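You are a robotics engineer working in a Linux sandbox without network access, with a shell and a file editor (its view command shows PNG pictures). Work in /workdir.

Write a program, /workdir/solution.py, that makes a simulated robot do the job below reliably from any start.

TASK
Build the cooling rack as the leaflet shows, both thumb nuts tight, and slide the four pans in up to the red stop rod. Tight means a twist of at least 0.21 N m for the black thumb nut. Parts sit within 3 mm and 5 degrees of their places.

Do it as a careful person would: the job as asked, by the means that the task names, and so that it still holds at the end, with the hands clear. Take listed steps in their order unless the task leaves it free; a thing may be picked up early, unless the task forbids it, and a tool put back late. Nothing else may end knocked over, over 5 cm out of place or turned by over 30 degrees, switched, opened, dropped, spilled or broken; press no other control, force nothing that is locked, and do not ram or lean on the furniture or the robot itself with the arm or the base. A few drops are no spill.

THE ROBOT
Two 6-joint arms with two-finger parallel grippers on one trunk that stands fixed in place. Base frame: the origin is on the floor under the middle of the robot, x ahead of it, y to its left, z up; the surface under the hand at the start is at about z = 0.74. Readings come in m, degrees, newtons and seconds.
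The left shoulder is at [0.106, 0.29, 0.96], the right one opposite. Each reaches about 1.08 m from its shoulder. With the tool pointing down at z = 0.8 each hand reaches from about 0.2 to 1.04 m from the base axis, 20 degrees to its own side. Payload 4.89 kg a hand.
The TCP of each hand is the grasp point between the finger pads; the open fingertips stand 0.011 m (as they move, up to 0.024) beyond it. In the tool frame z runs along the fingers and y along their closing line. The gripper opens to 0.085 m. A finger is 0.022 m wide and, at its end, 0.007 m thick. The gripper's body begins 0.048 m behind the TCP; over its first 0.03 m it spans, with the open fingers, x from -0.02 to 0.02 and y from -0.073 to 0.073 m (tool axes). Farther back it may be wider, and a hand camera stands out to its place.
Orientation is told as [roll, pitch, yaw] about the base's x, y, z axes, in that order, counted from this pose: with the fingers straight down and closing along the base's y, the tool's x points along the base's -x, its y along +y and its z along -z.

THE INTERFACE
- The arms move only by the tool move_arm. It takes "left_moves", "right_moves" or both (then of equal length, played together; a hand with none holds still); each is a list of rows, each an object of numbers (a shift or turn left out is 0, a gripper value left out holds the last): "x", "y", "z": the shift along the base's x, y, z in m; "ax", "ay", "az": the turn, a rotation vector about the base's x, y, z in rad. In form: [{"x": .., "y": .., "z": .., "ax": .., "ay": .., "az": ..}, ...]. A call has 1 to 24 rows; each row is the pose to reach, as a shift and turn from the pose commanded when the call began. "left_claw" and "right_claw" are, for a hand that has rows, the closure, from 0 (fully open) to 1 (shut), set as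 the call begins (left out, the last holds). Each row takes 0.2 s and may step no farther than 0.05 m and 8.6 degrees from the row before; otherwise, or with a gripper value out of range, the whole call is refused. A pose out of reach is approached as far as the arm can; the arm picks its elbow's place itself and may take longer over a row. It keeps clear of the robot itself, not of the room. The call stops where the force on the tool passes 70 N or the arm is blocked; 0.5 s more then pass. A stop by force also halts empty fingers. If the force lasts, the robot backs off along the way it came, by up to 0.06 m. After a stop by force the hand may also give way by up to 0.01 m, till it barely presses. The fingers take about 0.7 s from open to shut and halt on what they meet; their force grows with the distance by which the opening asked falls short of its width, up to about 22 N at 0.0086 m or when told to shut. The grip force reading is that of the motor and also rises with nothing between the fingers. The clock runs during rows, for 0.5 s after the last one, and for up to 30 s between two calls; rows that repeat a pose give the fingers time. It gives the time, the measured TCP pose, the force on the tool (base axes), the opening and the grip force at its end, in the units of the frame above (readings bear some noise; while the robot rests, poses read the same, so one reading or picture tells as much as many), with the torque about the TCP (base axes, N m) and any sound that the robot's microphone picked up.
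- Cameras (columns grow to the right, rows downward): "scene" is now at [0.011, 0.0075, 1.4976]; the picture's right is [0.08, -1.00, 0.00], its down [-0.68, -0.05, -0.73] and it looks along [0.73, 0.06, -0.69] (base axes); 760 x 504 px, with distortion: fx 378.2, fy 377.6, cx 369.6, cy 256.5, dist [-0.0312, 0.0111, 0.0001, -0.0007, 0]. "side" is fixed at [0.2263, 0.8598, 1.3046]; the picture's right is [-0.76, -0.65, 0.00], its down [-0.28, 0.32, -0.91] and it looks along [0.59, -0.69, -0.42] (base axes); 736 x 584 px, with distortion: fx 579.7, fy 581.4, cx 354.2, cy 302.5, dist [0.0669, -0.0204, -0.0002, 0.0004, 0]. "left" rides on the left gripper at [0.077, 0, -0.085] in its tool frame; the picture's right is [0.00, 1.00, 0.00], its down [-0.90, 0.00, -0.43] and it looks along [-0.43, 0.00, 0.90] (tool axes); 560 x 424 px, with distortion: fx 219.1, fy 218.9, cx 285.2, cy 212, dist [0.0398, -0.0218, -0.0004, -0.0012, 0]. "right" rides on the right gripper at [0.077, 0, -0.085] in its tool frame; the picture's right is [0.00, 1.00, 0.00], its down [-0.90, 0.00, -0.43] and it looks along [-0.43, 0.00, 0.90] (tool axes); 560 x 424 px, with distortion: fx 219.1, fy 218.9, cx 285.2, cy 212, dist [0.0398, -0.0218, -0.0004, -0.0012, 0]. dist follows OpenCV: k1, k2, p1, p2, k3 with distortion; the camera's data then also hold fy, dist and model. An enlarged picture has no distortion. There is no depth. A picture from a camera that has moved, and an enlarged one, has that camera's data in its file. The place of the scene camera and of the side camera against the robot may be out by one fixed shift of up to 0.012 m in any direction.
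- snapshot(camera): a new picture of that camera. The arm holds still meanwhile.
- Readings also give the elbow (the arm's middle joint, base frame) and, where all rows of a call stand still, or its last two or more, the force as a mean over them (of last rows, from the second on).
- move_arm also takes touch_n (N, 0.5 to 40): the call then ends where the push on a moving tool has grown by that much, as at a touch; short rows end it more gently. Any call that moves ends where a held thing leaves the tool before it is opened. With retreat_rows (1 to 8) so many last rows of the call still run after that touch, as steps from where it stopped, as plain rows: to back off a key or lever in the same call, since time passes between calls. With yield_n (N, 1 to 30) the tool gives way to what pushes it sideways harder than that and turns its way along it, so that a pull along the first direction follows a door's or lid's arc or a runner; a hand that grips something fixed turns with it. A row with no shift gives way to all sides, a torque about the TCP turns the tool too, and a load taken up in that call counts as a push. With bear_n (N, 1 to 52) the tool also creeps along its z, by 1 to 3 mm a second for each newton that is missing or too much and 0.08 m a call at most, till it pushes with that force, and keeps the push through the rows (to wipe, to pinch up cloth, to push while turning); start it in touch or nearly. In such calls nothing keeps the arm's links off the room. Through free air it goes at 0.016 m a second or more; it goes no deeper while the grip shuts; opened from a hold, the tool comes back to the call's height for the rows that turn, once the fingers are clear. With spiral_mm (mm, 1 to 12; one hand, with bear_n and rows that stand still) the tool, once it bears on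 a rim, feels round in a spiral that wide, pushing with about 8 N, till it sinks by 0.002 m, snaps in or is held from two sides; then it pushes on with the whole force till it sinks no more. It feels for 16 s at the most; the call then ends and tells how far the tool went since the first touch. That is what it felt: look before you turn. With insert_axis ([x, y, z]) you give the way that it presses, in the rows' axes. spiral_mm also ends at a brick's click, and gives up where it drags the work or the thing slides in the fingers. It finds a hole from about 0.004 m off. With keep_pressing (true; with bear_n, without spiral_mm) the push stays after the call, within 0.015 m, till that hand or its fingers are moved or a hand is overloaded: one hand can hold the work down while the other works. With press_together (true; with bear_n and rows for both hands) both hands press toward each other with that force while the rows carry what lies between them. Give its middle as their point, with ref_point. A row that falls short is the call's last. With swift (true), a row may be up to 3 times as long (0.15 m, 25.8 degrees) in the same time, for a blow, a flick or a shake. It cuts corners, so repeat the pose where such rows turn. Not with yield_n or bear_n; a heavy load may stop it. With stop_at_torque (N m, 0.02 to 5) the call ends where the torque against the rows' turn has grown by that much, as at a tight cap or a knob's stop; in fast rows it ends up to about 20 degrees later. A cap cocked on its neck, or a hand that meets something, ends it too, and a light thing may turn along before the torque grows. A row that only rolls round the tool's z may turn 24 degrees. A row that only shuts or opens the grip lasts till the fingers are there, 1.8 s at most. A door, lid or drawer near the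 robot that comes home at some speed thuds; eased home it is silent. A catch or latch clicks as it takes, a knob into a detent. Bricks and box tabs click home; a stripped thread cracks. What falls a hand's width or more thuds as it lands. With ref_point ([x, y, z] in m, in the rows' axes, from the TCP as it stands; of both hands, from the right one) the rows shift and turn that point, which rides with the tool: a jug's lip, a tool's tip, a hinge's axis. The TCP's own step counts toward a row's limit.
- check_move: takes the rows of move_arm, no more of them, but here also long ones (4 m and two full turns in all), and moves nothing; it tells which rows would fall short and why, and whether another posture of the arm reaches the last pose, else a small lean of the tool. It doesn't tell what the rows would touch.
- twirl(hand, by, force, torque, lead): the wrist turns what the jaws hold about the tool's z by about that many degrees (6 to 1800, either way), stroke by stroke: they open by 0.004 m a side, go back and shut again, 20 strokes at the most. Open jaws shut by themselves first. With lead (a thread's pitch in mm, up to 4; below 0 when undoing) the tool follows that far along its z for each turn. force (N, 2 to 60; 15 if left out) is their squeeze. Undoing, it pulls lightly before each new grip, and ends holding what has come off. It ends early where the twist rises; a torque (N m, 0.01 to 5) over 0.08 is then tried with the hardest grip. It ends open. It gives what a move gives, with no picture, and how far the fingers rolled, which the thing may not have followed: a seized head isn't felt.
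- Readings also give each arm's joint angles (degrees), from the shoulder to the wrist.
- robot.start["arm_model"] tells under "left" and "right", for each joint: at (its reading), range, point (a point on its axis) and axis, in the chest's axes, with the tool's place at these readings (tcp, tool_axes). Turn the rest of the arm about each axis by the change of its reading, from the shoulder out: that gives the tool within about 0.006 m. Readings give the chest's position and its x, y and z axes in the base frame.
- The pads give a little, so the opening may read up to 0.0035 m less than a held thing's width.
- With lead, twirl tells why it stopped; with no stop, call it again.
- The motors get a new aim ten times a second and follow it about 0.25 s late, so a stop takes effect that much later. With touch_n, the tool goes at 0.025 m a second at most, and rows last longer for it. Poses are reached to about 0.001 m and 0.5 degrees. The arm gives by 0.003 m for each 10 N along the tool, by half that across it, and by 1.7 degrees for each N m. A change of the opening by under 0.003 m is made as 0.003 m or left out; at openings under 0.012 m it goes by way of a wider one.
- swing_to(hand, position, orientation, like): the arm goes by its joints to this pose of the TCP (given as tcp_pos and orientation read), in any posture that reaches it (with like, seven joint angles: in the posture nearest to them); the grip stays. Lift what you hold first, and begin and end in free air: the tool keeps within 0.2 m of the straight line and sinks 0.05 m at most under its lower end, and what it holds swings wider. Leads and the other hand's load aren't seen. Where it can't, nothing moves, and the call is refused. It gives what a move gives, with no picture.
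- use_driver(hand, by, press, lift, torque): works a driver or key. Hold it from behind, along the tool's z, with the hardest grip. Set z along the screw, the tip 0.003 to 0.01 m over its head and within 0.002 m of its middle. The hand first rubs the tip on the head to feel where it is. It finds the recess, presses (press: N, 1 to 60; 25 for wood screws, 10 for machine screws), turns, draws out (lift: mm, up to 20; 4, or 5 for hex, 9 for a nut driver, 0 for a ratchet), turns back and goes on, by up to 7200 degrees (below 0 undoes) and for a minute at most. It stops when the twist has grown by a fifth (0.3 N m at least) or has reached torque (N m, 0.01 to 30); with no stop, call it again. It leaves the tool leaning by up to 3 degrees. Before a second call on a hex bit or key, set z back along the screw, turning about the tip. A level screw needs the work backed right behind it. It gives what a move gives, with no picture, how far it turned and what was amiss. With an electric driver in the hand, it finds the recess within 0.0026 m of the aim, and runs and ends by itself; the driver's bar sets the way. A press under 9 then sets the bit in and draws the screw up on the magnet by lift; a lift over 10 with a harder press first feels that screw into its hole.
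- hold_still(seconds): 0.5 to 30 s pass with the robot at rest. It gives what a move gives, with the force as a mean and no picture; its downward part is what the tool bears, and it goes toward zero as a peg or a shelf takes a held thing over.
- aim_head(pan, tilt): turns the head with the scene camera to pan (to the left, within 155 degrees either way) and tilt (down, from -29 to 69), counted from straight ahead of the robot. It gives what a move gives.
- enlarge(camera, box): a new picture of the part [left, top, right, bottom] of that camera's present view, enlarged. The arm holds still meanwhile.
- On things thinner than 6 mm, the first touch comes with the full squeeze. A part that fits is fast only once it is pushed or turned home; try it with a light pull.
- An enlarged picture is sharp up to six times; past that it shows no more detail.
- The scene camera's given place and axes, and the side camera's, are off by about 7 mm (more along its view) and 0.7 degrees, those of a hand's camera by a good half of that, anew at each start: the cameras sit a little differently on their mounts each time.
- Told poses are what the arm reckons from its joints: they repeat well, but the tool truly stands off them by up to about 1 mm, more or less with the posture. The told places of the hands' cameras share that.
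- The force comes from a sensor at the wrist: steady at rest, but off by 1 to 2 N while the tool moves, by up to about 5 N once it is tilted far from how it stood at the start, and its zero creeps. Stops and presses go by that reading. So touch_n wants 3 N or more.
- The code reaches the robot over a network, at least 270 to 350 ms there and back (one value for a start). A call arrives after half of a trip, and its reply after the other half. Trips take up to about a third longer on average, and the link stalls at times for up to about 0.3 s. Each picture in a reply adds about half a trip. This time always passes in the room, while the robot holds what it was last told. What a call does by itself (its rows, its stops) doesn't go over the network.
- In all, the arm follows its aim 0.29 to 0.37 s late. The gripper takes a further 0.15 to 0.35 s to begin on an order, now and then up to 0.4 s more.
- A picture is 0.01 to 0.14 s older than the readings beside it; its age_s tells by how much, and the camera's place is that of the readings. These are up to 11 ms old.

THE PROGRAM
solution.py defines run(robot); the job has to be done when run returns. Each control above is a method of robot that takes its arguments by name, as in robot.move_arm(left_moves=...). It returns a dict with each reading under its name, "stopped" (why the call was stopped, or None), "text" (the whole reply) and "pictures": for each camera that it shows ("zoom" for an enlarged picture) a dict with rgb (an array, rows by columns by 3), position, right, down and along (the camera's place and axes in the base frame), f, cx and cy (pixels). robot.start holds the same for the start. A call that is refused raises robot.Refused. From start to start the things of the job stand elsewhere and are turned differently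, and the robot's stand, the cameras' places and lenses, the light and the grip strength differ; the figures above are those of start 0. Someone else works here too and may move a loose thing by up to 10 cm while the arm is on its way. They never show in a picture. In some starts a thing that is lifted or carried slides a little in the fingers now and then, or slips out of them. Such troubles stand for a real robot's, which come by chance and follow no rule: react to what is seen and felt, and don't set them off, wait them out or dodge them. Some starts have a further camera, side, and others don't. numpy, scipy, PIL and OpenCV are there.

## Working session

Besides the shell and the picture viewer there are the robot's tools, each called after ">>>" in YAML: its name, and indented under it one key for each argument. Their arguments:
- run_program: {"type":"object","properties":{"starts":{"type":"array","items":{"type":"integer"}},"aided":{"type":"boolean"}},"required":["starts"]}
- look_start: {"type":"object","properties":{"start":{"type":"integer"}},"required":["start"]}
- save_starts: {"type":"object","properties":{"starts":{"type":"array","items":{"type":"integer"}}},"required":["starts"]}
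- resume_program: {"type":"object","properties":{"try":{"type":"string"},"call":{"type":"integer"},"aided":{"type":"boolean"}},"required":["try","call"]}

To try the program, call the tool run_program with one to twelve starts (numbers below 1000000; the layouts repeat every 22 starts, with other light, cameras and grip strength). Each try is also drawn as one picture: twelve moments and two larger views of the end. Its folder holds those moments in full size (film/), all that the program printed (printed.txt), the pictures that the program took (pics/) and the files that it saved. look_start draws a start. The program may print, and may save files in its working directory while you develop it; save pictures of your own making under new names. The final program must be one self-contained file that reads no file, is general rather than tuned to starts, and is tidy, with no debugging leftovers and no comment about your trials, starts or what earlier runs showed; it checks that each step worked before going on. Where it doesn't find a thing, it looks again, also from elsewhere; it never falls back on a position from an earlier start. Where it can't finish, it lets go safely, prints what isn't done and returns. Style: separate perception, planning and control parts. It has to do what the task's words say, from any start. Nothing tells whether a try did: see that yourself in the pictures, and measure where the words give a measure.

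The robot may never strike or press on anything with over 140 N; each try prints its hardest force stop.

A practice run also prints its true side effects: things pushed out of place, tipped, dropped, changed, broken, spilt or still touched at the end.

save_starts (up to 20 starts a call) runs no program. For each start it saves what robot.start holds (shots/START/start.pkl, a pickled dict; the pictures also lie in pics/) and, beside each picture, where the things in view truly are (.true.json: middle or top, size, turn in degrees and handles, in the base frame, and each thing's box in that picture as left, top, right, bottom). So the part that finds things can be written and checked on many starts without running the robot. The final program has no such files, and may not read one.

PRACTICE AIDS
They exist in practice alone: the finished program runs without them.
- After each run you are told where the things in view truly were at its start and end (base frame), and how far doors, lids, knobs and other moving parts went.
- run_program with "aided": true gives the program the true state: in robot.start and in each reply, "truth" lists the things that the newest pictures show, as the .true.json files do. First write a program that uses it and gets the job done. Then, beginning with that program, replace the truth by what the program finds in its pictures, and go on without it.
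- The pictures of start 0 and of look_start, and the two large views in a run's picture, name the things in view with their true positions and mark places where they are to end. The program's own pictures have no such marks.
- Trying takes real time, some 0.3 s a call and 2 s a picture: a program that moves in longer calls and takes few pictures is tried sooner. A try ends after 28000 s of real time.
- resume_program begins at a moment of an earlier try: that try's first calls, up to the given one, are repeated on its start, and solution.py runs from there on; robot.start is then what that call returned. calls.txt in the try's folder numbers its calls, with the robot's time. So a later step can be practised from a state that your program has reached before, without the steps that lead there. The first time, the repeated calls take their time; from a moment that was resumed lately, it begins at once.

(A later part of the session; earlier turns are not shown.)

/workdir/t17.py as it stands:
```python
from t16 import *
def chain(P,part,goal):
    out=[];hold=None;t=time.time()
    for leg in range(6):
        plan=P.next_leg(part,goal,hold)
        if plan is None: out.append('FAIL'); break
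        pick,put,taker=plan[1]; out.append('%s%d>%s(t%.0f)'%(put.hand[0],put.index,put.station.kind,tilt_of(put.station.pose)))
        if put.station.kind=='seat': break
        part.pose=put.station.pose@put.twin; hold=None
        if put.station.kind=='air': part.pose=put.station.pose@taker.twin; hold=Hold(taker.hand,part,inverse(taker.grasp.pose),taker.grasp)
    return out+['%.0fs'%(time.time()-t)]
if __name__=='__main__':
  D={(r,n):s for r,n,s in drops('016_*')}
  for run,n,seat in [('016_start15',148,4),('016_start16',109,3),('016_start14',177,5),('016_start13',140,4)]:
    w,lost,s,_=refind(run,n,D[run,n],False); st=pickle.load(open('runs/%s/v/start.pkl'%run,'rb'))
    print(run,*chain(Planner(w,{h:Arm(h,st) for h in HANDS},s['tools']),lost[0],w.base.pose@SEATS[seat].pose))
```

```bash
cd /workdir && cat src/04*.py src/06*.py
```

```text
# ======================================================================================
# Perception, part 2: finding things on the table
# ======================================================================================

CELL = 0.003

# The ways in which a thing can rest on a level top, each with the turns to try.
RESTS = {"leaflet": [(np.eye(4), range(-30, 31, 5))],
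         "base": [(shift(z=BASE_HEIGHT), range(-60, 61, 5))],
         "holder": [(shift(z=HOLDER_HEIGHT), range(-90, 90, 6))],
         "frame": [(shift(z=0.012) @ turn(X, -92), range(0, 360, 8)), (shift(z=0.0242) @ turn(X, 90), range(0, 360, 8))],
         "rod": [(shift(z=0.013) @ turn(Y, 92.4), range(0, 360, 5))],
         "bar": [(np.eye(4), range(0, 180, 5)), (shift(z=0.014) @ turn(Y, 90), range(0, 360, 5)),
                 (shift(z=BAR_TOP) @ turn(Y, 180), range(0, 180, 5))],
         "nut": [(np.eye(4), [0]), (shift(z=NUT_HEIGHT) @ turn(Y, 180), [0]),
                 (shift(z=NUT_RADIUS) @ turn(Y, 90), range(0, 360, 20))],
         "pan": [(np.eye(4), range(0, 180, 6))]}
# A part stays on its pegs only where something props it.
ON_PEGS = {"frame": [(shift(z=PEG_LENGTH), range(0, 360, 8))], "rod": [(shift(z=PEG_LENGTH), [0])]}


def level_grid(half, step):
    """Points on a level square round the origin; rows run along x and columns along y."""
    ticks = np.arange(-round(half / step), round(half / step) + 1) * step
    return ticks[:, None, None] * X + ticks[None, :, None] * Y


def colour_masks(view, table_z):
    """Sorts the pixels by colour. The table top serves as the reference, so the light's tint drops out."""
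    logs = np.log(cv2.GaussianBlur(view.rgb, (0, 0), 1.0) + 4)
    tones = np.stack([logs[..., 0] - logs[..., 1], logs[..., 2] - logs[..., 1], logs[..., 1]], axis=-1)
    pixels = view.project((0.87, 0, table_z) + level_grid(0.25, 0.005) * (1, 2.4, 1))
    columns, rows = pixels[view.shows(pixels)].astype(int).T
    samples = tones[rows, columns] if len(rows) else tones.reshape(-1, 3)
    samples = samples[samples[:, 2] >= np.percentile(samples[:, 2], 30)]
    table = np.median(samples[samples[:, 1] <= np.percentile(samples[:, 1], 60)], axis=0)
    red, blue, light = np.moveaxis(tones - table, -1, 0)
    grey = (blue > 0.33) & (red > -0.34) & (red < 0.04)
    return {"table": (np.abs(red) < 0.09) & (blue < 0.16) & (light > -0.7),
            "wood": (red + 0.25 * blue > 0.09) & (red > 0.04) & (red < 0.35) & (light > -1.3),
            "red": red > 0.45, "blue": red < -0.34, "dark": grey & (light < -0.15), "pale": grey & (light > -0.3)}


def changes(view, earlier):
    """The pixels in which a view differs from an earlier one of the same spot."""
    now, then = (np.log(cv2.GaussianBlur(each.rgb, (0, 0), 1.3) + 12) for each in (view, earlier))
    change = np.abs(now - then - np.median(now - then, axis=(0, 1))).max(axis=2)
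    changed = (change > max(0.08, 6 * np.median(change))).astype(np.uint8)
    return cv2.morphologyEx(changed, cv2.MORPH_CLOSE, cv2.getStructuringElement(cv2.MORPH_ELLIPSE, (13, 13))) > 0


def paint(canvas, polygons):
    for polygon in polygons:
        cv2.fillConvexPoly(canvas, cv2.convexHull(np.rint(np.clip(polygon, -2e3, 2e3) * 16).astype(np.int32)), 1, shift=4)
    return canvas


def silhouette(view, shapes):
    """The pixels that the shapes, each at its pose, cover."""
    polygons = [view.project(apply(pose, hull)) for shape, pose in shapes for hull in shape.hulls]
    return paint(np.zeros(view.rgb.shape[:2], np.uint8), polygons) > 0


def table_outline(view, table_z):
    """The corners of the table top, or None if it is not in view."""
    mask = cv2.morphologyEx(colour_masks(view, table_z)["table"].astype(np.uint8), cv2.MORPH_OPEN, np.ones((3, 3)))
    count, labels, stats, _ = cv2.connectedComponentsWithStats(mask)
    if count < 2 or stats[1:, 4].max() < 3000:
        return None
    large = 1 + np.flatnonzero(stats[1:, 4] > 0.05 * stats[1:, 4].max())
    spots = view.on_level(np.argwhere(np.isin(labels, large))[:, ::-1], table_z)
    return cv2.boxPoints(cv2.minAreaRect(spots[:, :2].astype(np.float32)))


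def template(shape, pose, eye):
    """Weights for the map cells round the origin: plus where the shape covers them from the eye, minus beside it."""
    polygons = []
    for hull in shape.hulls:
        rays = apply(pose, hull) - eye
        polygons.append((eye - rays * eye[2] / rays[:, 2:])[:, 1::-1] / CELL)
    half = int(min(np.abs(np.vstack(polygons)).max(), 250)) + 7
    inside = paint(np.zeros((2 * half + 1,) * 2, np.uint8), [polygon + half for polygon in polygons])
    away = cv2.distanceTransform(1 - inside, cv2.DIST_L2, 3)
    beside = (away > 1.5) & (away < 5)
    return (inside / inside.sum() - 0.5 * beside / beside.sum()).astype(np.float32)


class Survey:
    """Brings the world up to date with some views: follows what has stayed and seeks what has not.

    `earlier` are the same views from a time when nothing was missing; `zoom` takes a closer view of some points.
    """

    def __init__(self, world, views, rough=False, earlier=(), zoom=None):
        self.world, self.views, self.earlier, self.zoom = world, views, dict(zip(views, earlier)), zoom
        self.doubts = ((0.01, 0.007, 0.008), (0.8, 0.8, 2.5)) if rough else ((0.005, 0.005, 0.002), (0.4, 0.4, 2.5))
        self.masks = {view: colour_masks(view, world.table_z) for view in views}

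    def update(self):
        """A thing that shows neither where it was nor elsewhere may be covered, so it keeps its place, unseen."""
        world = self.world
        known = [thing for thing in world.things if thing.carrier is None and thing.pose is not None]
        gone = {thing: thing.pose for thing in known if not self.stays(thing)}
        for thing in gone:
            world.lose(thing, thing.pose)
        for thing, pose in gone.items():
            found = self.seek(thing)
            world.put(thing, pose if found is None else found, seen=found is not None)
        self.seek_missing()

    def seek_missing(self):
        """The large things come first, so that what they cover is ruled out for the small ones."""
        world = self.world
        missing = [thing for thing in world.things if thing.carrier is None and not thing.seen]
        for thing in sorted(missing, key=lambda thing: -norm(np.ptp(world.whole_shape(thing).bounds, axis=0))):
            if thing.pose is None or not (self.stays(thing) and thing.seen):
                found = self.seek(thing)
                if found is not None:
                    world.put(thing, found)

    def best_view(self, shape, pose):
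        points = apply(pose, shape.points)
        return max(self.views, key=lambda view: np.mean([view.shows(view.project(points), border) for border in (3, 40)]))

    def fit(self, thing, guess):
        """The fit of a thing with its riders; it counts for nothing where the colour is wrong."""
        shape, screens = self.world.whole_shape(thing), self.world.surroundings(thing)
        view = self.best_view(shape, guess)
        about = shift(*apply(guess, shape.middle))
        fit = fit_pose(view, shape, guess, freedom(guess, *self.doubts, about), screens)
        covered = silhouette(view, [(shape, fit.pose)]) & ~silhouette(view, screens)
        if self.world.riders(thing) or not covered.any() or self.masks[view][thing.colour][covered].mean() > 0.35:
            return fit
        return fit._replace(share=0.0)

    def stays(self, thing):
        fit = self.fit(thing, thing.pose)
        if fit.count < 0.15 * len(thing.shape.points):
            return True
        if fit.share >= GOOD_SHARE:
            self.world.put(thing, thing.pose if close(fit.pose, thing.pose, 0.003, 1.5) else fit.pose)
        return fit.share >= GOOD_SHARE

    def evidence(self, view, thing):
        """For each pixel: 1 where the thing's colour shows, -1 where another does, 0 where nothing can be told."""
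        world, coloured = self.world, self.masks[view][thing.colour]
        covered = silhouette(view, world.surroundings(thing))
        others = [] if thing.colour == "red" else world.obstacles(thing, *world.riders(thing), world.base)
        doubtful = covered.copy() if view in self.earlier else silhouette(view, others)
        if thing.colour in ("dark", "wood"):
            edge = np.vstack([np.linspace(a, b, 30) for a, b in itertools.combinations(world.table_outline, 2)])
            edge = np.column_stack([edge, np.full(len(edge), world.table_z)])
            beyond = paint(np.zeros(covered.shape, np.uint8), [view.project(edge)]) == 0
            covered, doubtful = covered | beyond, doubtful | beyond
        if view in self.earlier:
            doubtful &= ~changes(view, self.earlier[view])
        return (coloured & ~doubtful).astype(np.float32) - (~coloured & ~covered)

    def matches(self, view, signs, shape, rest, yaws, z):
        """Scores and poses of the shape laid over each larger patch of its colour."""
        middle = apply(rest, shape.middle)
        poses = [turn(Z, yaw) @ shift(*-middle[:2]) @ rest for yaw in yaws]
        _, _, stats, centres = cv2.connectedComponentsWithStats((cv2.blur(signs, (3, 3)) > 0.5).astype(np.uint8))
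        for label in 1 + np.argsort(-stats[1:, 4])[:8]:
            spot = view.on_level(centres[label], z + middle[2]) - middle[2] * Z
            if self.world.from_edge(spot) < 0:
                continue
            eye = place(view.pose) - spot
            templates = [template(shape, pose, eye) for pose in poses]
            if stats[label, 4] < 0.15 * silhouette(view, [(shape, shift(*spot) @ poses[0])]).sum():
                continue
            play = int(min(0.5 * stats[label, 2:4].max() * norm(eye) / view.focal[0], 0.15) / CELL) + 3
            half = play + max(len(weights) for weights in templates) // 2
            cells = view.project(spot + level_grid(half * CELL, CELL)).astype(np.float32)
            cells = cv2.remap(signs, cells, None, cv2.INTER_LINEAR)
            for pose, weights in zip(poses, templates):
                first = half - play - len(weights) // 2
                window = cells[first:len(cells) - first, first:len(cells) - first]
                _, score, _, (column, row) = cv2.minMaxLoc(cv2.matchTemplate(window, weights, cv2.TM_CCORR))
                yield score, shift(*spot) @ shift((row - play) * CELL, (column - play) * CELL) @ pose

    def guesses(self, thing, rests, z, count=6):
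        """The likeliest poses of a thing that rests on the level z, by its colour and outline."""
        found, best = [], []
        for view in self.views:
            signs = self.evidence(view, thing)
            for rest, yaws in rests:
                found += self.matches(view, signs, thing.shape, rest, yaws, z)
        found.sort(key=lambda match: -match[0])
        for pose in [pose for score, pose in found if score > max(0.25, found[0][0] - 0.5)]:
            if len(best) < count and not any(close(pose, other, 0.02, 13) for other in best):
                best.append(pose)
        return best

    def seek(self, thing):
        """Where the thing is, or None."""
        if self.zoom and thing in self.world.parts:
            return self.seek_fallen(thing)
        if thing is self.world.holder and self.world.riders(thing):
            guesses = self.holder_guesses()
        else:
            guesses = self.guesses(thing, RESTS[thing.kind][:1], self.world.table_z)
        fits = [self.fit(thing, guess) for guess in guesses]
        fits = [fit for fit in fits if fit.share >= GOOD_SHARE and fit.count >= 0.15 * len(thing.shape.points)]
        return max(fits, key=lambda fit: fit.share).pose if fits else None

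    def seek_fallen(self, part):
        """Takes a close look at each likely spot for a part that may lie any way up and on top of other things."""
        middle = part.shape.middle
        guesses = self.guesses(part, RESTS[part.kind] + ON_PEGS.get(part.kind, []), self.world.table_z, 70)
        groups = [[hint] for hint in part.hints]
        while guesses and len(groups) < 5:
            away = [norm(apply(guess, middle) - apply(guesses[0], middle)) > 0.05 for guess in guesses]
            groups.append([guess for guess, far in zip(guesses, away) if not far][:20])
            guesses = list(itertools.compress(guesses, away))
        signs = {view: cv2.dilate(self.evidence(view, part), np.ones((5, 5))) > 0 for view in self.views}
        most, best = 0.5 if part.kind == "frame" else 0.58, None
        for group in groups:
            if most < 0.7:
                merit, pose = self.fit_fallen(self.zoom(extent(part.shape, *group)), part, group, signs)
                most, best = (merit, pose) if merit > most else (most, best)
        return best

    def fit_fallen(self, view, part, guesses, signs):
        """The merit and the pose of the best fit: borne out by many edges and by the signs, and possible."""
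        screens, middle = self.world.obstacles(part), part.shape.middle

        def rated(guess, shifts, turns):
            pose, share, count = fit_pose(view, part.shape, guess,
                                          freedom(guess, shifts, turns, shift(*apply(guess, middle))), screens)
            wide = self.best_view(part.shape, pose)
            points = apply(pose, part.shape.points)
            columns, rows = wide.project(points[wide.sees(points, screens)]).astype(int).T
            backing = min(1.0, signs[wide][rows, columns].sum() / (0.6 * len(rows) + 1))
            play = self.world.play_round(part, pose)
            possible = np.interp(play, (-0.008, -0.003, 0.005, 0.02), (0.3, 1, 1, 0.6))
            possible *= 0.6 if wrong_way_up(view, part.kind, pose, screens) else 1
            return share * count / (count + 0.08 * len(points)) * backing * possible, pose

        propped = [self.propped(part, guess, place(view.pose)) for guess in guesses]
        guesses = guesses + [pose for pose, guess in zip(propped, guesses) if not close(pose, guess, 0.003, 2)]
        level = sorted((rated(guess, (0.005, 0.005, 0.001), (0.5, 0.5, 5)) for guess in guesses), key=itemgetter(0))
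        leaning = []
        for fit in level[-8:] if level[-1][0] < 0.8 else []:
            for tilt in (12, 6, 2):
                fit = max(fit, rated(fit[1], (0.004, 0.004, 0.003), (tilt, tilt, tilt)), key=itemgetter(0))
            leaning.append(fit)
        for _, pose in sorted(leaning, key=itemgetter(0))[-3:]:
            for twin in [pose] + ([pose @ PLAIN_FACES[part.kind].flip] if part.kind in PLAIN_FACES else []):
                leaning.append(rated(self.grounded(part, twin, place(view.pose)), (0.001,) * 3, (1, 1, 1)))
        return max([level[-1], *((merit - 0.04, pose) for merit, pose in leaning)], key=itemgetter(0))

    def grounded(self, part, pose, eye):
        """The pose moved along the line of sight, away from the eye, till the part touches something."""
        ray = unit(apply(pose, part.shape.middle) - eye)
        poses = (shift(*depth * ray) @ pose for depth in np.arange(-0.04, 0.04, 0.001))
        return next((moved for moved in poses if self.world.play_round(part, moved) < 0.0003), pose)

    def propped(self, part, pose, eye):
        """How a part that seems to lie on the table at the pose would lie on the low things that are there."""
        middle = apply(pose, part.shape.middle)
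        offsets, slopes = apply(pose, part.shape.skin) - middle, level_grid(0.4, 0.02).reshape(-1, 3)
        for rise in np.arange(0, 0.04, 0.002):
            spot = middle + rise * (eye - middle) / (eye - middle)[2]
            sunk = self.world.ground(spot + offsets, part) - (spot + offsets)[:, 2]
            lifts = (sunk - slopes @ offsets.T).max(axis=1)
            if lifts.min() < 0.001:
                tilt = nudged(shift(*spot), np.concatenate([np.zeros(3), np.cross(slopes[lifts.argmin()], Z)]))
                return tilt @ shift(*-middle) @ pose
        return pose

    def holder_guesses(self):
        """The holder is mostly hidden by the frames, so it is found by the red rod that stands in it."""
        holder, rod = self.world.holder, Thing("rod", "red")

        def agreement(pose):
            view = self.best_view(holder.shape, pose)
            riders = silhouette(view, [(part.shape, pose @ part.slot) for part in self.world.riders(holder)])
            bare = silhouette(view, [(holder.shape, pose)]) & ~riders
            masks = self.masks[view]
            return (masks["wood"][bare].sum() - masks["table"][riders | bare].sum()) / max(1, bare.sum())

        spots = self.guesses(rod, [(np.eye(4), [0])], self.world.table_z + HOLDER_HEIGHT)[:1]
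        poses = [spot @ turn(Z, yaw) @ inverse(HOLDER_SLOTS["rod"][0]) for spot in spots for yaw in range(0, 360, 4)]
        return sorted(poses, key=agreement)[-5:]

    def landmark(self, thing):
        """A thing as these views show it, with the guess that it lies level on the table."""
        guess = flat_pose(*thing.pose[:2, 3], self.world.table_z, yaw_of(thing.pose)) @ RESTS[thing.kind][0][0]
        shape = self.world.whole_shape(thing)
        view = self.best_view(shape, thing.pose)
        return Landmark(shape, guess, freedom(guess, (0.1, 0.1, 0.0003), (0.02, 0.02, 10)),
                        [(view.told, inverse(view.pose) @ thing.pose)])
# ======================================================================================
# Control, part 1: the robot's calls
# ======================================================================================

class Setback(Exception):
    """Something did not go as planned; the step may be tried again."""


# The longest step of one row, in metres and degrees.
TRAVEL, CARRY, NEAR, CREEP = (0.045, 8.0), (0.028, 6.0), (0.012, 4.0), (0.002, 1.0)
ROWS_PER_CALL = 24
SHARPEST_ZOOM = 6


def paced(poses, pace):
    """Rows along the poses, slowed at both ends and at bends."""
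    poses = [poses[0]] + [pose for a, b in zip(poses, poses[1:]) for pose in between(a, b, 0.011, 4)]
    steps = np.array([difference(a, b) for a, b in zip(poses, poses[1:])])
    lengths, angles = np.linalg.norm(steps[:, :3], axis=1), np.degrees(np.linalg.norm(steps[:, 3:], axis=1))
    bends = np.linalg.norm(np.diff(unit(steps[:, :3]), axis=0, prepend=0, append=0), axis=1)
    bends = ndimage.gaussian_filter1d(bends[1:] + bends[:-1], 2.5, mode="constant") / 2
    durations = np.max([lengths / pace[0], angles / pace[1], lengths * np.minimum(bends, 0.25) / 0.003], axis=0)
    times = np.concatenate([[0], np.cumsum(durations + 1e-6)])
    marks = np.interp(np.linspace(0, times[-1], math.ceil(times[-1]) + 1)[1:-1], times, np.arange(len(poses)))
    return [nudged(poses[int(mark)], steps[int(mark)] * (mark % 1)) for mark in marks] + [poses[-1]]


class Rig:
    """Moves the hands and takes the pictures. `tools` follows the poses that the hands were last told."""

    def __init__(self, robot):
        self.robot, self.readings = robot, robot.start
        self.mounts = {camera: np.eye(4) for camera in ("scene", *HANDS)}
        self.lenses = {camera: View(camera, robot.start["pictures"][camera], self.mounts) for camera in self.mounts}
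        self.tools = {hand: self.measured(hand) for hand in HANDS}
        self.brackets = {hand: (inverse(self.tools[hand]) @ self.lenses[hand].told, 1) for hand in HANDS}

    def call(self, name, **arguments):
        try:
            return getattr(self.robot, name)(**arguments)
        except self.robot.Refused as refusal:
            raise Setback(f"{name} was refused: {refusal}") from refusal

    def measured(self, hand):
        rotation = Rotation.from_euler("xyz", self.readings[f"{hand}_orientation"], degrees=True).as_matrix()
        return make_pose(rotation, self.readings[f"{hand}_tcp_pos"]) @ TOOL_DOWN

    def width(self, hand):
        return self.readings[f"{hand}_width"]

    def twist(self, hand, pivot):
        """The torque on the tool about the upright line through the pivot."""
        arm = place(self.measured(hand)) - pivot
        return float(self.readings[f"{hand}_moment"][2] + np.cross(arm, self.readings[f"{hand}_force"])[2])

    def play(self, hand, rows, opening=None, **options):
        """Sends the poses as rows; tells whether the hand got to the last one without being stopped."""
        if opening is not None:
            options[f"{hand}_claw"] = float(np.clip(1 - opening / WIDEST_OPENING, 0, 1))
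        for batch in np.array_split(np.array(rows), math.ceil(len(rows) / ROWS_PER_CALL)):
            steps = [difference(self.tools[hand], pose).tolist() for pose in batch]
            options[f"{hand}_moves"] = [dict(zip(("x", "y", "z", "ax", "ay", "az"), step)) for step in steps]
            self.readings = self.call("move_arm", **options)
            measured, short = self.measured(hand), "out of reach" in self.readings["text"]
            trust = 1.0 if self.readings["stopped"] or short else 0.0 if options.get("swift") else 0.25
            self.tools[hand] = nudged(batch[-1], trust * difference(batch[-1], measured))
            if short and not close(batch[-1], measured, 0.002, 1):
                raise Setback(f"the {hand} arm fell short")
            if self.readings["stopped"]:
                return False
        return True

    def move(self, hand, poses, pace, opening=None, **options):
        return self.play(hand, paced([self.tools[hand], *poses], pace), opening, **options)

    def grip(self, hand, opening):
        """Sets the fingers and waits till they stand; gives the width between them."""
        for _ in range(4):
            before = self.width(hand)
            self.play(hand, [self.tools[hand]], opening)
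            squeezing = opening == 0 and self.readings[f"{hand}_finger_force"] > 10
            if squeezing or min(abs(self.width(hand) - opening), abs(self.width(hand) - before)) < 0.001:
                break
        return self.width(hand)

    def view(self, camera, picture):
        view = View(camera, picture, self.mounts)
        if camera in HANDS:
            bracket, count = self.brackets[camera]
            step = difference(bracket, inverse(self.measured(camera)) @ view.told)
            self.brackets[camera] = nudged(bracket, step / (count + 1)), count + 1
            self.tools[camera] = nudged(self.tools[camera], 0.6 * difference(self.tools[camera], self.tool_in(view)))
        view.screens = [(hand_screen(self.width(hand)), self.tools[hand]) for hand in HANDS]
        return view

    def tool_in(self, view):
        """The pose of the tool that carried the view's camera; this is steadier than the tool's own reading."""
        return view.told @ inverse(self.brackets[view.camera][0])

    def glance(self, camera):
        self.lenses[camera] = self.view(camera, self.call("snapshot", camera=camera)["pictures"][camera])
        return self.lenses[camera]

    def look(self, camera, points, margin=0.015):
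        """An enlarged view that takes in the points."""
        lens = copy.copy(self.lenses[camera])
        if camera in HANDS:
            lens.told = self.tools[camera] @ self.brackets[camera][0]
        around = np.reshape(points, (-1, 1, 3)) + margin * np.vstack([np.eye(3), -np.eye(3)])
        pixels = np.clip(lens.project(around.reshape(-1, 3)), 0, lens.size)
        half = lens.size * max(1 / SHARPEST_ZOOM, *(np.ptp(pixels, axis=0) / lens.size)) / 2
        middle = np.clip((pixels.min(axis=0) + pixels.max(axis=0)) / 2, half, lens.size - half)
        box = np.concatenate([middle - half, middle + half]).round().astype(int).tolist()
        return self.view(camera, self.call("enlarge", camera=camera, box=box)["pictures"]["zoom"])
```

```bash
cd /workdir && cat src/02*.py src/03*.py; cat dev.py t21.py; cat exp/trace.py
```

```text
# ======================================================================================
# Models, part 2: the robot's hands and arms
# ======================================================================================

HANDS = ("left", "right")
SIDE = {"left": 1, "right": -1}
OTHER = {"left": "right", "right": "left"}
WIDEST_OPENING = 0.085
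CAMERA_PLACE = np.array([0.077, 0.0, -0.085])


def tip_reach(opening):
    """How far the fingertips stand beyond the TCP; the fingers swing on links of 57 mm."""
    return 0.024 - 0.057 + math.sqrt(0.057 ** 2 - (opening / 2 - 0.006) ** 2)


def hand_balls(opening):
    """Balls (x, y, z, radius) that fill the hand, in the tool's axes."""
    pad, tip = opening / 2, tip_reach(opening)
    finger = [(x, pad + out, tip - back, radius)
              for xs, out, back, radius in [((-0.0075, 0, 0.0075), 0.0035, 0.0035, 0.004),
                                            ((-0.006, 0.006), 0.004, 0.012, 0.005),
                                            ((-0.005, 0.005), 0.007, 0.022, 0.007),
                                            ((-0.003, 0.003), 0.011, 0.036, 0.011),
                                            ((0,), 0.019, 0.052, 0.017)] for x in xs]
    finger += [(0, pad / 2 + 0.038, -0.053, 0.018), (0, 0.053, -0.078, 0.02), (0, 0.02, -0.07, 0.024)]
    body = [(0, 0, z, 0.042) for z in (-0.115, -0.15, -0.19, -0.23, -0.26)]
    camera = [(0.082, 0, -0.096, 0.021), (0.053, 0, -0.11, 0.014), (-0.046, 0, -0.105, 0.02)]
    return np.array(finger + [(x, -y, z, radius) for x, y, z, radius in finger] + body + camera)


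def hand_screen(opening):
    """The hand as something that blocks a camera's view, in the tool's axes."""
    pad, tip = opening / 2, tip_reach(opening)
    shape = Shape().block((-0.021, 0.021), (-0.075, 0.075), (-0.08, -0.04)).block((-0.044, 0.044), (-0.044, 0.044), (-0.3, -0.075))
    for side in (-1, 1):
        for half, inner, outer, back, front in ((0.0125, -0.001, 0.01, 0.02, -0.002), (0.015, -0.001, 0.024, 0.045, 0.015),
                                                (0.021, 0.002, 0.05, 0.07, 0.035)):
            shape.block((-half, half), (side * (pad + inner), side * (pad + outer)), (tip - back, tip - front))
    return shape


Posture = namedtuple("Posture", "ease spin links")


class Arm:
    """One arm with its elbow up: a pan joint, three parallel hinges, a wrist bend and the tool's spin."""

    LINK_RADIUS = 0.055

    def __init__(self, hand, start):
        model = start["arm_model"][hand]
        pan, shoulder, _, elbow, wrist, knuckle, _ = np.array(model["point"])
        hinge, spin_axis = np.array(model["axis"])[[1, 6]]
        to_tcp = model["tcp"] - knuckle
        self.root = pan + start["chest position"]
        self.upper, self.fore = norm(np.cross(elbow - shoulder, hinge)), norm(np.cross(wrist - elbow, hinge))
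        self.aside = float((knuckle - pan) @ hinge)
        self.knuckle, self.tool = norm(np.cross(to_tcp, spin_axis)), abs(float(to_tcp @ spin_axis))
        self.limits = np.array(model["range"])

    def posture(self, poses):
        """For an array of tool poses: degrees to spare at the tightest joint, the spin, and balls along the links."""
        pointing, back = poses[:, :3, 2], -poses[:, :3, 0]
        flange = poses[:, :3, 3] - self.tool * pointing - self.root
        pan = np.arctan2(flange[:, 1], flange[:, 0]) - np.arcsin(
            np.clip(self.aside / np.linalg.norm(flange[:, :2], axis=1), -1, 1))
        ahead = np.column_stack([np.cos(pan), np.sin(pan), np.zeros(len(pan))])
        hinge = np.cross(Z, ahead)
        bend_axis = unit(np.cross(pointing, hinge))
        knuckle = flange - self.knuckle * bend_axis
        out, up = dots(knuckle, ahead), knuckle[:, 2]
        fold = np.arccos(np.clip((out ** 2 + up ** 2 - self.upper ** 2 - self.fore ** 2)
                                 / (2 * self.upper * self.fore), -1, 1))
        lift = np.arctan2(out, up) - np.arctan2(self.fore * np.sin(fold), self.upper + self.fore * np.cos(fold))
        nod = lift + fold + np.arctan2(bend_axis[:, 2], dots(bend_axis, ahead))
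        bend = np.arccos(np.clip(dots(pointing, hinge), -1, 1))
        spin = np.arctan2(dots(np.cross(bend_axis, back), pointing), dots(bend_axis, back))
        joints, limits = np.degrees([pan, lift, fold, nod, bend, spin]).T, self.limits[[0, 1, 3, 4, 5, 6]]
        ease = np.minimum(joints - limits[:, 0], limits[:, 1] - joints).min(axis=1)
        ease = np.minimum(ease, joints[:, 4] - 10)
        elbow = self.upper * (np.sin(lift)[:, None] * ahead + np.cos(lift)[:, None] * Z)
        wrist = knuckle - self.aside * hinge
        links = [knuckle, (knuckle + wrist) / 2, elbow + self.aside * hinge,
                 *(wrist + share * (elbow - wrist) for share in np.linspace(0, 1, 6))]
        return Posture(ease, joints[:, 5], np.stack(links, axis=1) + self.root)

    def screen(self, pose):
        """The links as something that blocks a camera's view, in the base frame."""
        shape = Shape()
        for centre in self.posture(pose[None]).links[0]:
            shape.block(*(centre[:, None] + (-self.LINK_RADIUS, self.LINK_RADIUS)))
        return shape

    def balls(self, poses, links, opening):
        """Centres (for each pose) and radii of balls that fill the hand and the arm."""
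        hand = hand_balls(opening)
        return (np.concatenate([apply_each(poses, hand[:, :3]), links], axis=1),
                np.concatenate([hand[:, 3], np.full(links.shape[1], self.LINK_RADIUS)]))
# ======================================================================================
# Perception, part 1: fitting a model's edges to pictures
# ======================================================================================

def camera_pose(picture):
    axes = np.column_stack([picture["right"], picture["down"], picture["along"]])
    return make_pose(Rotation.from_matrix(axes).as_matrix(), picture["position"])


class View:
    """A picture without distortion, with the told pose of its camera and the mounts' corrections."""

    def __init__(self, camera, picture, mounts):
        self.camera, self.mounts, self.screens = camera, mounts, []
        self.told = camera_pose(picture)
        self.focal = np.array([picture["f"], picture.get("fy", picture["f"])], float)
        self.centre = np.array([picture["cx"], picture["cy"]], float)
        self.rgb = np.ascontiguousarray(picture["rgb"])
        if picture.get("dist") is not None:
            matrix = np.array([[self.focal[0], 0, self.centre[0]], [0, self.focal[1], self.centre[1]], [0, 0, 1]])
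            self.rgb = cv2.undistort(self.rgb, matrix, np.asarray(picture["dist"], float))
        self.rgb = self.rgb.astype(np.float32)
        self.size = np.array(self.rgb.shape[1::-1])

    @property
    def pose(self):
        return self.told @ self.mounts[self.camera]

    @cached_property
    def grain(self):
        """The usual change from pixel to pixel where the picture shows no edge."""
        change = ndimage.gaussian_filter1d(cv2.blur(self.rgb, (1, 5))[::5], 1.0, axis=1, order=1)
        return float(np.median(np.linalg.norm(change, axis=2)))

    def project(self, points):
        local = apply(inverse(self.pose), points)
        return self.centre + self.focal * local[..., :2] / np.maximum(local[..., 2:], 1e-4)

    def shows(self, pixels, border=3):
        return np.all((pixels >= border) & (pixels <= self.size - 1 - border), axis=-1)

    def sees(self, points, screens):
        """Which of the points are in the picture and not hidden by the hands or the screens (shapes with poses)."""
        seen = self.shows(self.project(points))
        for shape, pose in [*screens, *self.screens]:
            seen[seen] = ~shape.hides(pose, place(self.pose), points[seen])
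        return seen

    def colours(self, pixels):
        """The colours at a two-dimensional array of pixel places."""
        return cv2.remap(self.rgb, pixels.astype(np.float32), None, cv2.INTER_LINEAR, borderMode=cv2.BORDER_REPLICATE)

    def on_level(self, pixels, z):
        """Where the rays through the pixels meet the height z."""
        flat = (np.asarray(pixels, float) - self.centre) / self.focal
        rays = np.concatenate([flat, np.ones_like(flat[..., :1])], axis=-1) @ self.pose[:3, :3].T
        return place(self.pose) + rays * (z - self.pose[2, 3]) / rays[..., 2:]


def lever(pivot, origin):
    """Turns a small step about the pivot into the same motion, told as a step about the origin."""
    matrix = np.eye(6)
    matrix[:3, 3:] = np.cross(np.eye(3), np.asarray(origin) - pivot).T
    return matrix


def freedom(pose, shifts, turns, about=None):
    """Columns of likely steps of a pose: shifts and turns along the axes of `about` (or its own)."""
    about = pose if about is None else about
    axes = np.kron(np.eye(2), about[:3, :3])
    return lever(place(about), place(pose)) @ axes @ np.diag([*shifts, *np.radians(turns)])


class EdgeScan:
    """How strongly a view changes across each visible edge of a shape, up to `reach` to either side."""

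    def __init__(self, view, shape, pose, reach, screens=()):
        eye = place(view.pose)
        points, tangents = shape.edges(apply(inverse(pose), eye))
        points, tangents = apply(pose, points), tangents @ pose[:3, :3].T
        seen = view.sees(points, [(shape, pose), *screens]) & (np.abs(dots(unit(points - eye), tangents)) < 0.97)
        self.view, self.points, self.count = view, points[seen], int(seen.sum())
        if self.count:
            self._scan(tangents[seen], place(pose), reach)

    def _scan(self, tangents, origin, reach):
        view, points = self.view, self.points
        self.pixels = view.project(points)
        along = unit(view.project(points + 1e-4 * tangents) - self.pixels)
        self.across = along[:, ::-1] * (1, -1)
        pull = np.column_stack([np.sum((view.project(points + 1e-5 * axis) - self.pixels) * self.across, axis=1)
                                for axis in (X, Y, Z)]) / 1e-5
        self.slopes = np.hstack([pull, np.cross(points - origin, pull)])
        self.scale = float(np.median(np.linalg.norm(pull, axis=1)))
        self.half = int(np.clip(reach * self.scale, 4, 150)) + 2
        offsets = np.arange(-self.half, self.half + 1)
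        line = self.pixels[:, None] + offsets[None, :, None] * self.across[:, None]
        stride = float(np.clip(0.0006 * self.scale, 0.7, 1.5))
        profile = np.mean([view.colours(line + k * stride * along[:, None]) for k in range(-2, 3)], axis=0)
        change = np.linalg.norm(ndimage.gaussian_filter1d(profile, 1.0, axis=1, order=1, mode="nearest"), axis=2)
        faint = np.maximum(1.5 + 0.02 * profile.mean(axis=2), 2.7 * view.grain)
        self.change, self.strength = change, change ** 2 / (change ** 2 + faint ** 2)

    def support(self, steps, blur):
        """For each trial step of the pose, the mean edge strength found under the shape's edges."""
        width = max(0.7, blur * self.scale)
        table = ndimage.maximum_filter1d(self.strength, 2 * int(width / 2) + 1, axis=1)
        table = ndimage.gaussian_filter1d(table, width, axis=1, mode="nearest")
        table[:, [0, -1]] = table.mean()
        rows = np.arange(0, self.count, 1 + self.count // 400)
        columns = np.clip(np.rint(steps @ self.slopes[rows].T).astype(int) + self.half, 0, 2 * self.half)
        return table[rows, columns].mean(axis=1)

    def nearest(self, window):
        """For each edge, the offset in pixels of the picture's edge next to it, and that edge's strength."""
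        change, rows = self.change, np.arange(self.count)
        peaks = (change[:, 1:-1] >= change[:, :-2]) & (change[:, 1:-1] > change[:, 2:])
        closeness = np.exp(-0.5 * (np.arange(1 - self.half, self.half) / max(1.5, window * self.scale)) ** 2)
        best = np.argmax(peaks * closeness * self.strength[:, 1:-1] * change[:, 1:-1] ** 0.3, axis=1)
        before, peak, after = (change[rows, best + k] for k in range(3))
        fraction = np.clip(0.5 * (after - before) / np.maximum(2 * peak - before - after, 1e-6), -0.5, 0.5)
        return best + 1 + fraction - self.half, self.strength[rows, best + 1] * peaks[rows, best]

    def equations(self, window):
        """Normal equations for the step that lays the shape's edges on the picture's."""
        offsets, strength = self.nearest(window)
        weights = strength ** 2 / (1 + (offsets / max(0.8, 0.5 * window * self.scale)) ** 2) ** 2
        weights *= min(1.0, 150 / self.count)
        return (self.slopes.T * weights) @ self.slopes, (self.slopes.T * weights) @ offsets

    def matched(self):
        """How many of the edges have an edge of the picture right on them."""
        offsets, strength = self.nearest(0.0006)
        return int(np.sum((np.abs(offsets) < max(1.0, 0.0006 * self.scale)) & (strength > 0.4)))


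# A measured pose, the share of the model's edges that bear it out, and how many were in view.
Fit = namedtuple("Fit", "pose share count")
FEWEST_EDGES = 8
# The share that has to be borne out, from afar and from close by.
GOOD_SHARE, CLOSE_SHARE = 0.55, 0.7


def convincing(fit):
    """Whether a fit from close by can be acted on; of many edges, a smaller share will do."""
    return fit.share >= np.interp(fit.count, (150, 300), (CLOSE_SHARE, 0.62))


def search_pose(view, shape, pose, spread, screens):
    """The best pose within the spread, by a narrowing random search."""
    moves = spread[:3].T[:, None] + np.cross(spread[3:].T[:, None], box_corners(shape.bounds) @ pose[:3, :3].T)
    extent = float(np.sqrt(np.sum(moves ** 2, axis=(0, 2)).max()))
    scan = EdgeScan(view, shape, pose, 2.5 * extent, screens)
    if scan.count < FEWEST_EDGES:
        return pose
    random = np.random.default_rng(0)
    trials, blur = random.normal(size=(1500, 6)), extent / 4
    sizes = np.sqrt(np.mean(np.sum(moves ** 2, axis=2), axis=1))
    while True:
        score = scan.support(trials @ spread.T, blur)
        best = trials[np.argsort(0.002 * np.sum(trials ** 2, axis=1) - score)[:60]]
        if blur < 0.0004:
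            return nudged(pose, spread @ best[0])
        trials = np.vstack([best, np.repeat(best, 15, axis=0)
                            + random.normal(size=(900, 6)) * np.minimum(0.5, blur / (sizes + 1e-9))])
        blur *= 0.7


def settle_pose(view, shape, pose, guess, spread, screens):
    """Least-squares fit, begun at the pose and drawn toward the guess where the picture leaves it open."""
    state = np.linalg.lstsq(spread, difference(guess, pose), rcond=None)[0]
    for window in (0.002, 0.0015, 0.001, 0.001, 0.0007, 0.0005, 0.0005):
        scan = EdgeScan(view, shape, pose, 2 * window, screens)
        if scan.count < FEWEST_EDGES:
            return Fit(pose, 0.0, scan.count)
        stiffness, pull = scan.equations(window)
        state += np.linalg.solve(np.eye(6) + spread.T @ stiffness @ spread, spread.T @ pull - state)
        pose = nudged(guess, spread @ state)
    return Fit(pose, scan.matched() / scan.count, scan.count)


def fit_pose(view, shape, guess, spread, screens=()):
    """Where a shape stands, given a guess and the spread of the guess's error."""
    seeds = [guess, search_pose(view, shape, guess, spread, screens)]
    near, far = (settle_pose(view, shape, search_pose(view, shape, seed, spread / 4, screens), guess, spread, screens)
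                 for seed in seeds)
    return far if far.share > near.share else near


def fit_likeliest(view, shape, guesses, screens, lead=0.05):
    """The fit from the first of the guesses (pose and spread), unless a later one is better by the lead."""
    best, score = None, -np.inf
    for guess, spread in guesses:
        fit = fit_pose(view, shape, guess, spread, screens)
        if fit.share > score:
            best, score = fit, fit.share + (0.03 if best else lead)
        if best.share > 0.92:
            break
    return best


def fit_in_hand(view, shape, tool, grip, screens, carried):
    """Where a held shape is: as it was gripped or, once carried, also slid down and swung round between the pads."""
    pads = tool @ shift(z=0.012)
    down = unit(tool[2, 1] * tool[:3, 1] - Z)
    slips = itertools.product((0, -7, 7, -14, 14, -22, 22, -32, 32), (0, 0.005, 0.01, 0.017, 0.025, 0.033))
    poses = [shift(*drop * down) @ pads @ turn(Y, swing) @ inverse(pads) @ tool @ grip for swing, drop in slips]
    pinched = apply(pads @ turn(X, 90), level_grid(0.009, 0.003).reshape(-1, 3))
    poses[1:] = [pose for pose in poses[1:] if carried and shape.distance(pose, pinched, np.inf).min() < 0.001]
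    guesses = [(pose, freedom(pose, (0.0035, 0.0006, 0.0035), (0.6, 2.5, 0.6), pads)) for pose in poses]
    fit = fit_likeliest(view, shape, guesses, screens, lead=0.1)
    if fit.share >= CLOSE_SHARE:
        return fit
    tips = tool @ shift(z=0.02)
    askew = [tips @ turn(np.cross(Y, down @ tool[:3, :3]), lean) @ inverse(tips) @ pose
             for pose in poses[:18] for lean in (0, -4, 4)]
    guesses = [(pose, freedom(pose, (0.003, 0.001, 0.003), (2.5, 2.5, 2.5), tips)) for pose in askew]
    other = fit_likeliest(view, shape, guesses, screens)
    return other if other.share > fit.share + 0.1 else fit


def wrong_way_up(view, kind, pose, screens):
    """Whether the view shows a nut's or bar's plain face where the pose has the other one, or the reverse."""
    if kind not in PLAIN_FACES:
        return False
    face, eye = PLAIN_FACES[kind], place(view.pose)
    facing = unit(eye - place(pose)) @ pose[:3, :3] @ face.normal
    points = apply(pose if facing > 0 else pose @ face.flip, face.points)
    seen = view.sees(points, screens)
    if abs(facing) < 0.45 or seen.mean() < 0.8:
        return False
    per_mm = 0.001 * view.focal[0] / norm(points[0] - eye)
    logs = np.log(cv2.GaussianBlur(view.rgb.mean(axis=2), (0, 0), max(1.0, 0.4 * per_mm)) + 4)
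    columns, rows = np.rint(view.project(points[seen])).astype(int).T
    roughness = np.percentile(np.hypot(*np.gradient(logs))[rows, columns], 88) * per_mm
    return (roughness < face.roughest) != (facing > 0)


# A shape with a guess of its pose and the spread of that guess. Each of its sightings is the told pose of a
# camera and the shape's pose in that camera's axes.
Landmark = namedtuple("Landmark", "shape guess spread sightings")


def best_mount(landmarks, doubt_m, doubt_deg):
    """The correction of a camera's told pose with which its sightings agree best with each other and the guesses.

    Also gives the landmarks' poses and how far, in metres, the sightings still disagree.
    """
    scales = np.repeat([doubt_m, math.radians(doubt_deg)], 3)
    seen = []
    for index, landmark in enumerate(landmarks):
        corners = box_corners(landmark.shape.bounds)
        seen += [(index, corners, told, unit(apply(pose, corners))) for told, pose in landmark.sightings]

    def unpack(state):
        mount, *steps = state.reshape(-1, 6)
        return nudged(np.eye(4), scales * mount), [nudged(landmark.guess, landmark.spread @ step)
                                                   for landmark, step in zip(landmarks, steps)]

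    def misses(state):
        mount, poses = unpack(state)
        return np.ravel([np.cross(apply(inverse(told @ mount) @ poses[index], corners), rays)
                         for index, corners, told, rays in seen])

    best = least_squares(lambda state: np.concatenate([misses(state) / 0.0003, state]),
                         np.zeros(6 + 6 * len(landmarks)), loss="soft_l1", f_scale=2).x
    return (*unpack(best), float(np.sqrt(np.mean(misses(best) ** 2))))
from lib import *
import pickle
np.set_printoptions(suppress=True,precision=2,linewidth=200)
def draw(view,items,sc=2,screens=()):
    im=cv2.resize(view.rgb,None,fx=sc,fy=sc,interpolation=cv2.INTER_CUBIC)
    im=(255*np.clip(im/255.,0,1)**0.7).astype(np.uint8)
    for shape,pose in items:
        s=EdgeScan(view,shape,pose,0.002,[i for i in list(items)+list(screens) if i[1] is not pose])
        if not s.count: continue
        off,st=s.nearest(0.0006)
        for p,o,t in zip(s.pixels,off,st):
            ok=abs(o)<max(1,0.0006*s.scale) and t>0.4
            cv2.circle(im,tuple(int(v) for v in np.rint(((p+0.5)*sc-0.5)*16)),20,(0,255,0) if ok else (255,0,0),-1,cv2.LINE_AA,4)
    return im
def save(name,ims,cols=2):
    h=max(i.shape[0] for i in ims);w=max(i.shape[1] for i in ims)
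    W=np.zeros((h*((len(ims)+cols-1)//cols),w*cols,3),np.uint8)
    for k,i in enumerate(ims): W[(k//cols)*h:(k//cols)*h+i.shape[0],(k%cols)*w:(k%cols)*w+i.shape[1]]=i if i.ndim==3 else i[...,None]
    cv2.imwrite(name,W[...,::-1])
def mm(d): return np.concatenate([d[:3]*1000,np.degrees(d[3:])])
import glob,time
def survey_log(s): return pickle.load(open(glob.glob(f'/workdir/runs/01[12]_start{s}')[0]+'/log.pkl','rb'))
KIND={'side frame':('frame','dark'),'red stop rod':('rod','red'),'wooden top bar':('bar','wood'),'black bun pan':('pan','dark'),'silver bun pan':('pan','pale'),'black thumb nut':('nut','dark')}
def errors(w,truth):
    out=[]
    for t in truth:
        if t['name'] not in KIND: continue
        c=[p for p in w.parts if (p.kind,p.colour)==KIND[t['name']] and p.pose is not None]
        out.append(t['name'].split()[-1][0]+('%d'%(1000*min(norm(p.middle-t['centre']) for p in c)) if c else 'X'))
    return ' '.join(out)
def load(run,n):
    d=pickle.load(open(glob.glob(f'/workdir/runs/{run}')[0]+f'/v/{n}.pkl','rb'))
    p=dict(d['picture']); p['rgb']=cv2.imdecode(p['rgb'],1)
    v=View(d['camera'],p,d['mounts']); v.screens=[(hand_screen(d['widths'][h] if 'widths' in d else 2*(d['screens'][k][0][0,1]-.0035)),d['state']['tools'][h]) for k,h in enumerate(HANDS)]
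    s=d['state']; w=World(); w.table_z=s['z']; w.table_outline=s['outline']
    for t,(p,c,sl) in zip(w.things,s['things']): t.pose,t.carrier,t.slot,t.seen=p,(c if c in (None,IN_HAND) else w.things[c]),sl,p is not None
    return v,w,s
from t17 import *
for d in drops(sys.argv[1]):
    w,lost,s,_=refind(*d); st=pickle.load(open('runs/%s/v/start.pkl'%d[0],'rb'))
    if lost[0].pose is not None: print(lost[0].middle,yaw_of(lost[0].pose),tilt_of(lost[0].pose),*chain(Planner(w,{h:Arm(h,st) for h in HANDS},s['tools']),lost[0],w.base.pose@SEATS[len(s['done'])].pose))
import pickle, time, os, sys, traceback
np.set_printoptions(suppress=True,precision=2,linewidth=220)
RESUME=None
def setup(robot): pass
_out=open('trace.txt','w',buffering=1); _print=print
def T(*a): _print('[%d %.0fs]'%(Proxy.n,Proxy.t),*a,file=_out)
def print(*a): _print('[%d %.0fs]'%(Proxy.n,Proxy.t),*a) if not str(a[0]).endswith('in place.') else None; T('##',*a)
def mm(d): return np.concatenate([d[:3]*1000,np.degrees(d[3:])]).round(1)
class Proxy:
    n=0; t=0; truth=None
    def __init__(s,r): s.r=r; s.start=r.start; s.Refused=r.Refused
    def __getattr__(s,name):
        def f(**k):
            Proxy.n+=1
            r=getattr(s.r,name)(**k); Proxy.t=r.get('t',Proxy.t)
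            if name=='move_arm':
                h='left' if 'left_moves' in k else 'right'
                extra=[l[:110] for l in r['text'].split('\n') if not l.startswith(('t:','left_','right_','chest','head','left joints','right joints'))]
                T(' mv',h[0],len(k[h+'_moves']),{a:b for a,b in k.items() if not a.startswith(h)} or '',r[h+'_tcp_pos'],r[h+'_orientation'],'F',r[h+'_force'],'M',r[h+'_moment'],'w',r[h+'_width'],r[h+'_finger_force'],*extra)
            else: Proxy.truth=r.get('truth')
            return r
        return f
_view=Rig.view
def view(s,camera,picture):
    v=_view(s,camera,picture); v.n=Proxy.n
    os.makedirs('v',exist_ok=True)
    pickle.dump(dict(camera=camera,picture={**picture,'rgb':cv2.imencode('.png',picture['rgb'])[1]},mounts=dict(s.mounts),widths={h:s.width(h) for h in HANDS},state=state(JOB),truth=Proxy.truth),open('v/%d.pkl'%Proxy.n,'wb'))
    return v
Rig.view=view
def state(j):
    w=j.world; h=j.handler.hold
    return dict(n=Proxy.n,z=w.table_z,outline=w.table_outline,things=[(t.pose,(t.carrier if t.carrier in (None,IN_HAND) else w.things.index(t.carrier)),t.slot) for t in w.things],mounts=dict(j.rig.mounts),brackets=dict(j.rig.brackets),tools=dict(j.rig.tools),done=list(j.done),
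      hold=h and (h.hand,w.things.index(h.part),h.grip,tuple(h.grasp)))
def restore(j,s):
    w=j.world; Proxy.n=s['n']; w.table_z=s['z']; w.table_outline=s['outline']
    for t,(p,c,sl) in zip(w.things,s['things']): t.pose,t.carrier,t.slot,t.seen=p,(c if c in (None,IN_HAND) else w.things[c]),sl,p is not None
    j.rig.mounts.update(s['mounts']); j.rig.brackets.update(s['brackets']); j.rig.tools.update(s['tools']); j.done=s['done']
    h=s['hold']; j.handler.hold=h and Hold(h[0],w.things[h[1]],h[2],Grasp(*h[3]))
_fit=fit_pose; FITS=[]
def fit_pose(view,shape,guess,spread,screens=()):
    f=_fit(view,shape,guess,spread,screens); FITS.append(f); return f
def wrapm(cls,name,before=None,after=None):
    g=getattr(cls,name)
    def f(s,*a,**k):
        n=len(FITS); b=before(s,*a) if before else None
        try: r=g(s,*a,**k)
        except Setback: T(name,'raised',['%.2f/%d'%x[1:] for x in FITS[n:][-9:]]); raise
        if after: T(name,after(s,r,b,*a),' '.join('%.2f/%d'%x[1:] for x in FITS[n:][-9:]))
        return r
    setattr(cls,name,f)
wrapm(Handler,'locate',None,lambda s,r,b,h,p,g:(p.kind,None if r is None else mm(difference(g,r))))
wrapm(Handler,'regard',lambda s,*a:s.hold.grip,lambda s,r,b,*a:(s.hold.part.kind,'toolframe',mm(difference(np.eye(4),s.hold.grip@inverse(b))),(s.hold.bias*1000).round(1),'%.2f'%max(f.share for f in FITS[-11:])))
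wrapm(Handler,'rack_in',None,lambda s,r,b,*a:mm(difference(s.world.base.pose,r)))
wrapm(Handler,'misfit',None,lambda s,r,b,h,p,*a:(p.kind,mm(r)))
wrapm(Job,'calibrate_hand',None,lambda s,r,b,h:(h,mm(difference(np.eye(4),r)),mm(difference(np.eye(4),s.rig.mounts[h]))))
wrapm(Job,'survey',None,lambda s,r,b,*a:' '.join(t.kind[:2]+('X' if t.pose is None else str((t.middle*1000).astype(int))) for t in s.world.things if not t.carrier))
wrapm(Planner,'next_leg',None,lambda s,r,b,*a:r and (round(r[0],1),r[1].put.hand,r[1].put.index,r[1].put.station.kind))
wrapm(NutDriver,'pull_tight',None,lambda s,r,b:(r,s.turned))
wrapm(Job,'install',lambda s,seat:(T('=====',seat.name),pickle.dump(state(s),open('v/s%d.pkl'%Proxy.n,'wb'))))
wrapm(Survey,'fit_fallen',None,lambda s,r,b,v,p,g,sg:(p.kind,len(g),(apply(r[1],p.shape.bounds.mean(axis=0))*1000).astype(int),'tilt %.0f merit %.2f'%(tilt_of(r[1]),r[0])))
def run(robot):
    global JOB
    t0=time.time(); p=Proxy(robot); os.makedirs('v',exist_ok=True)
    setup(robot)
    try:
        if RESUME:
            now=robot.start; p.start=pickle.load(open(os.path.dirname(RESUME)+'/start.pkl','rb')); JOB=Job(p); restore(JOB,pickle.load(open(RESUME,'rb')))
            JOB.rig.readings=p.hold_still(seconds=0.5); JOB.clear_view=JOB.prepare=lambda:None
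        else: JOB=Job(p)
        pickle.dump(p.start,open('v/start.pkl','wb'))
        JOB.perform()
    except Exception: _print(traceback.format_exc()[-1200:])
    _print('real %.0f cpu %.0f'%(time.time()-t0,time.process_time()))
```

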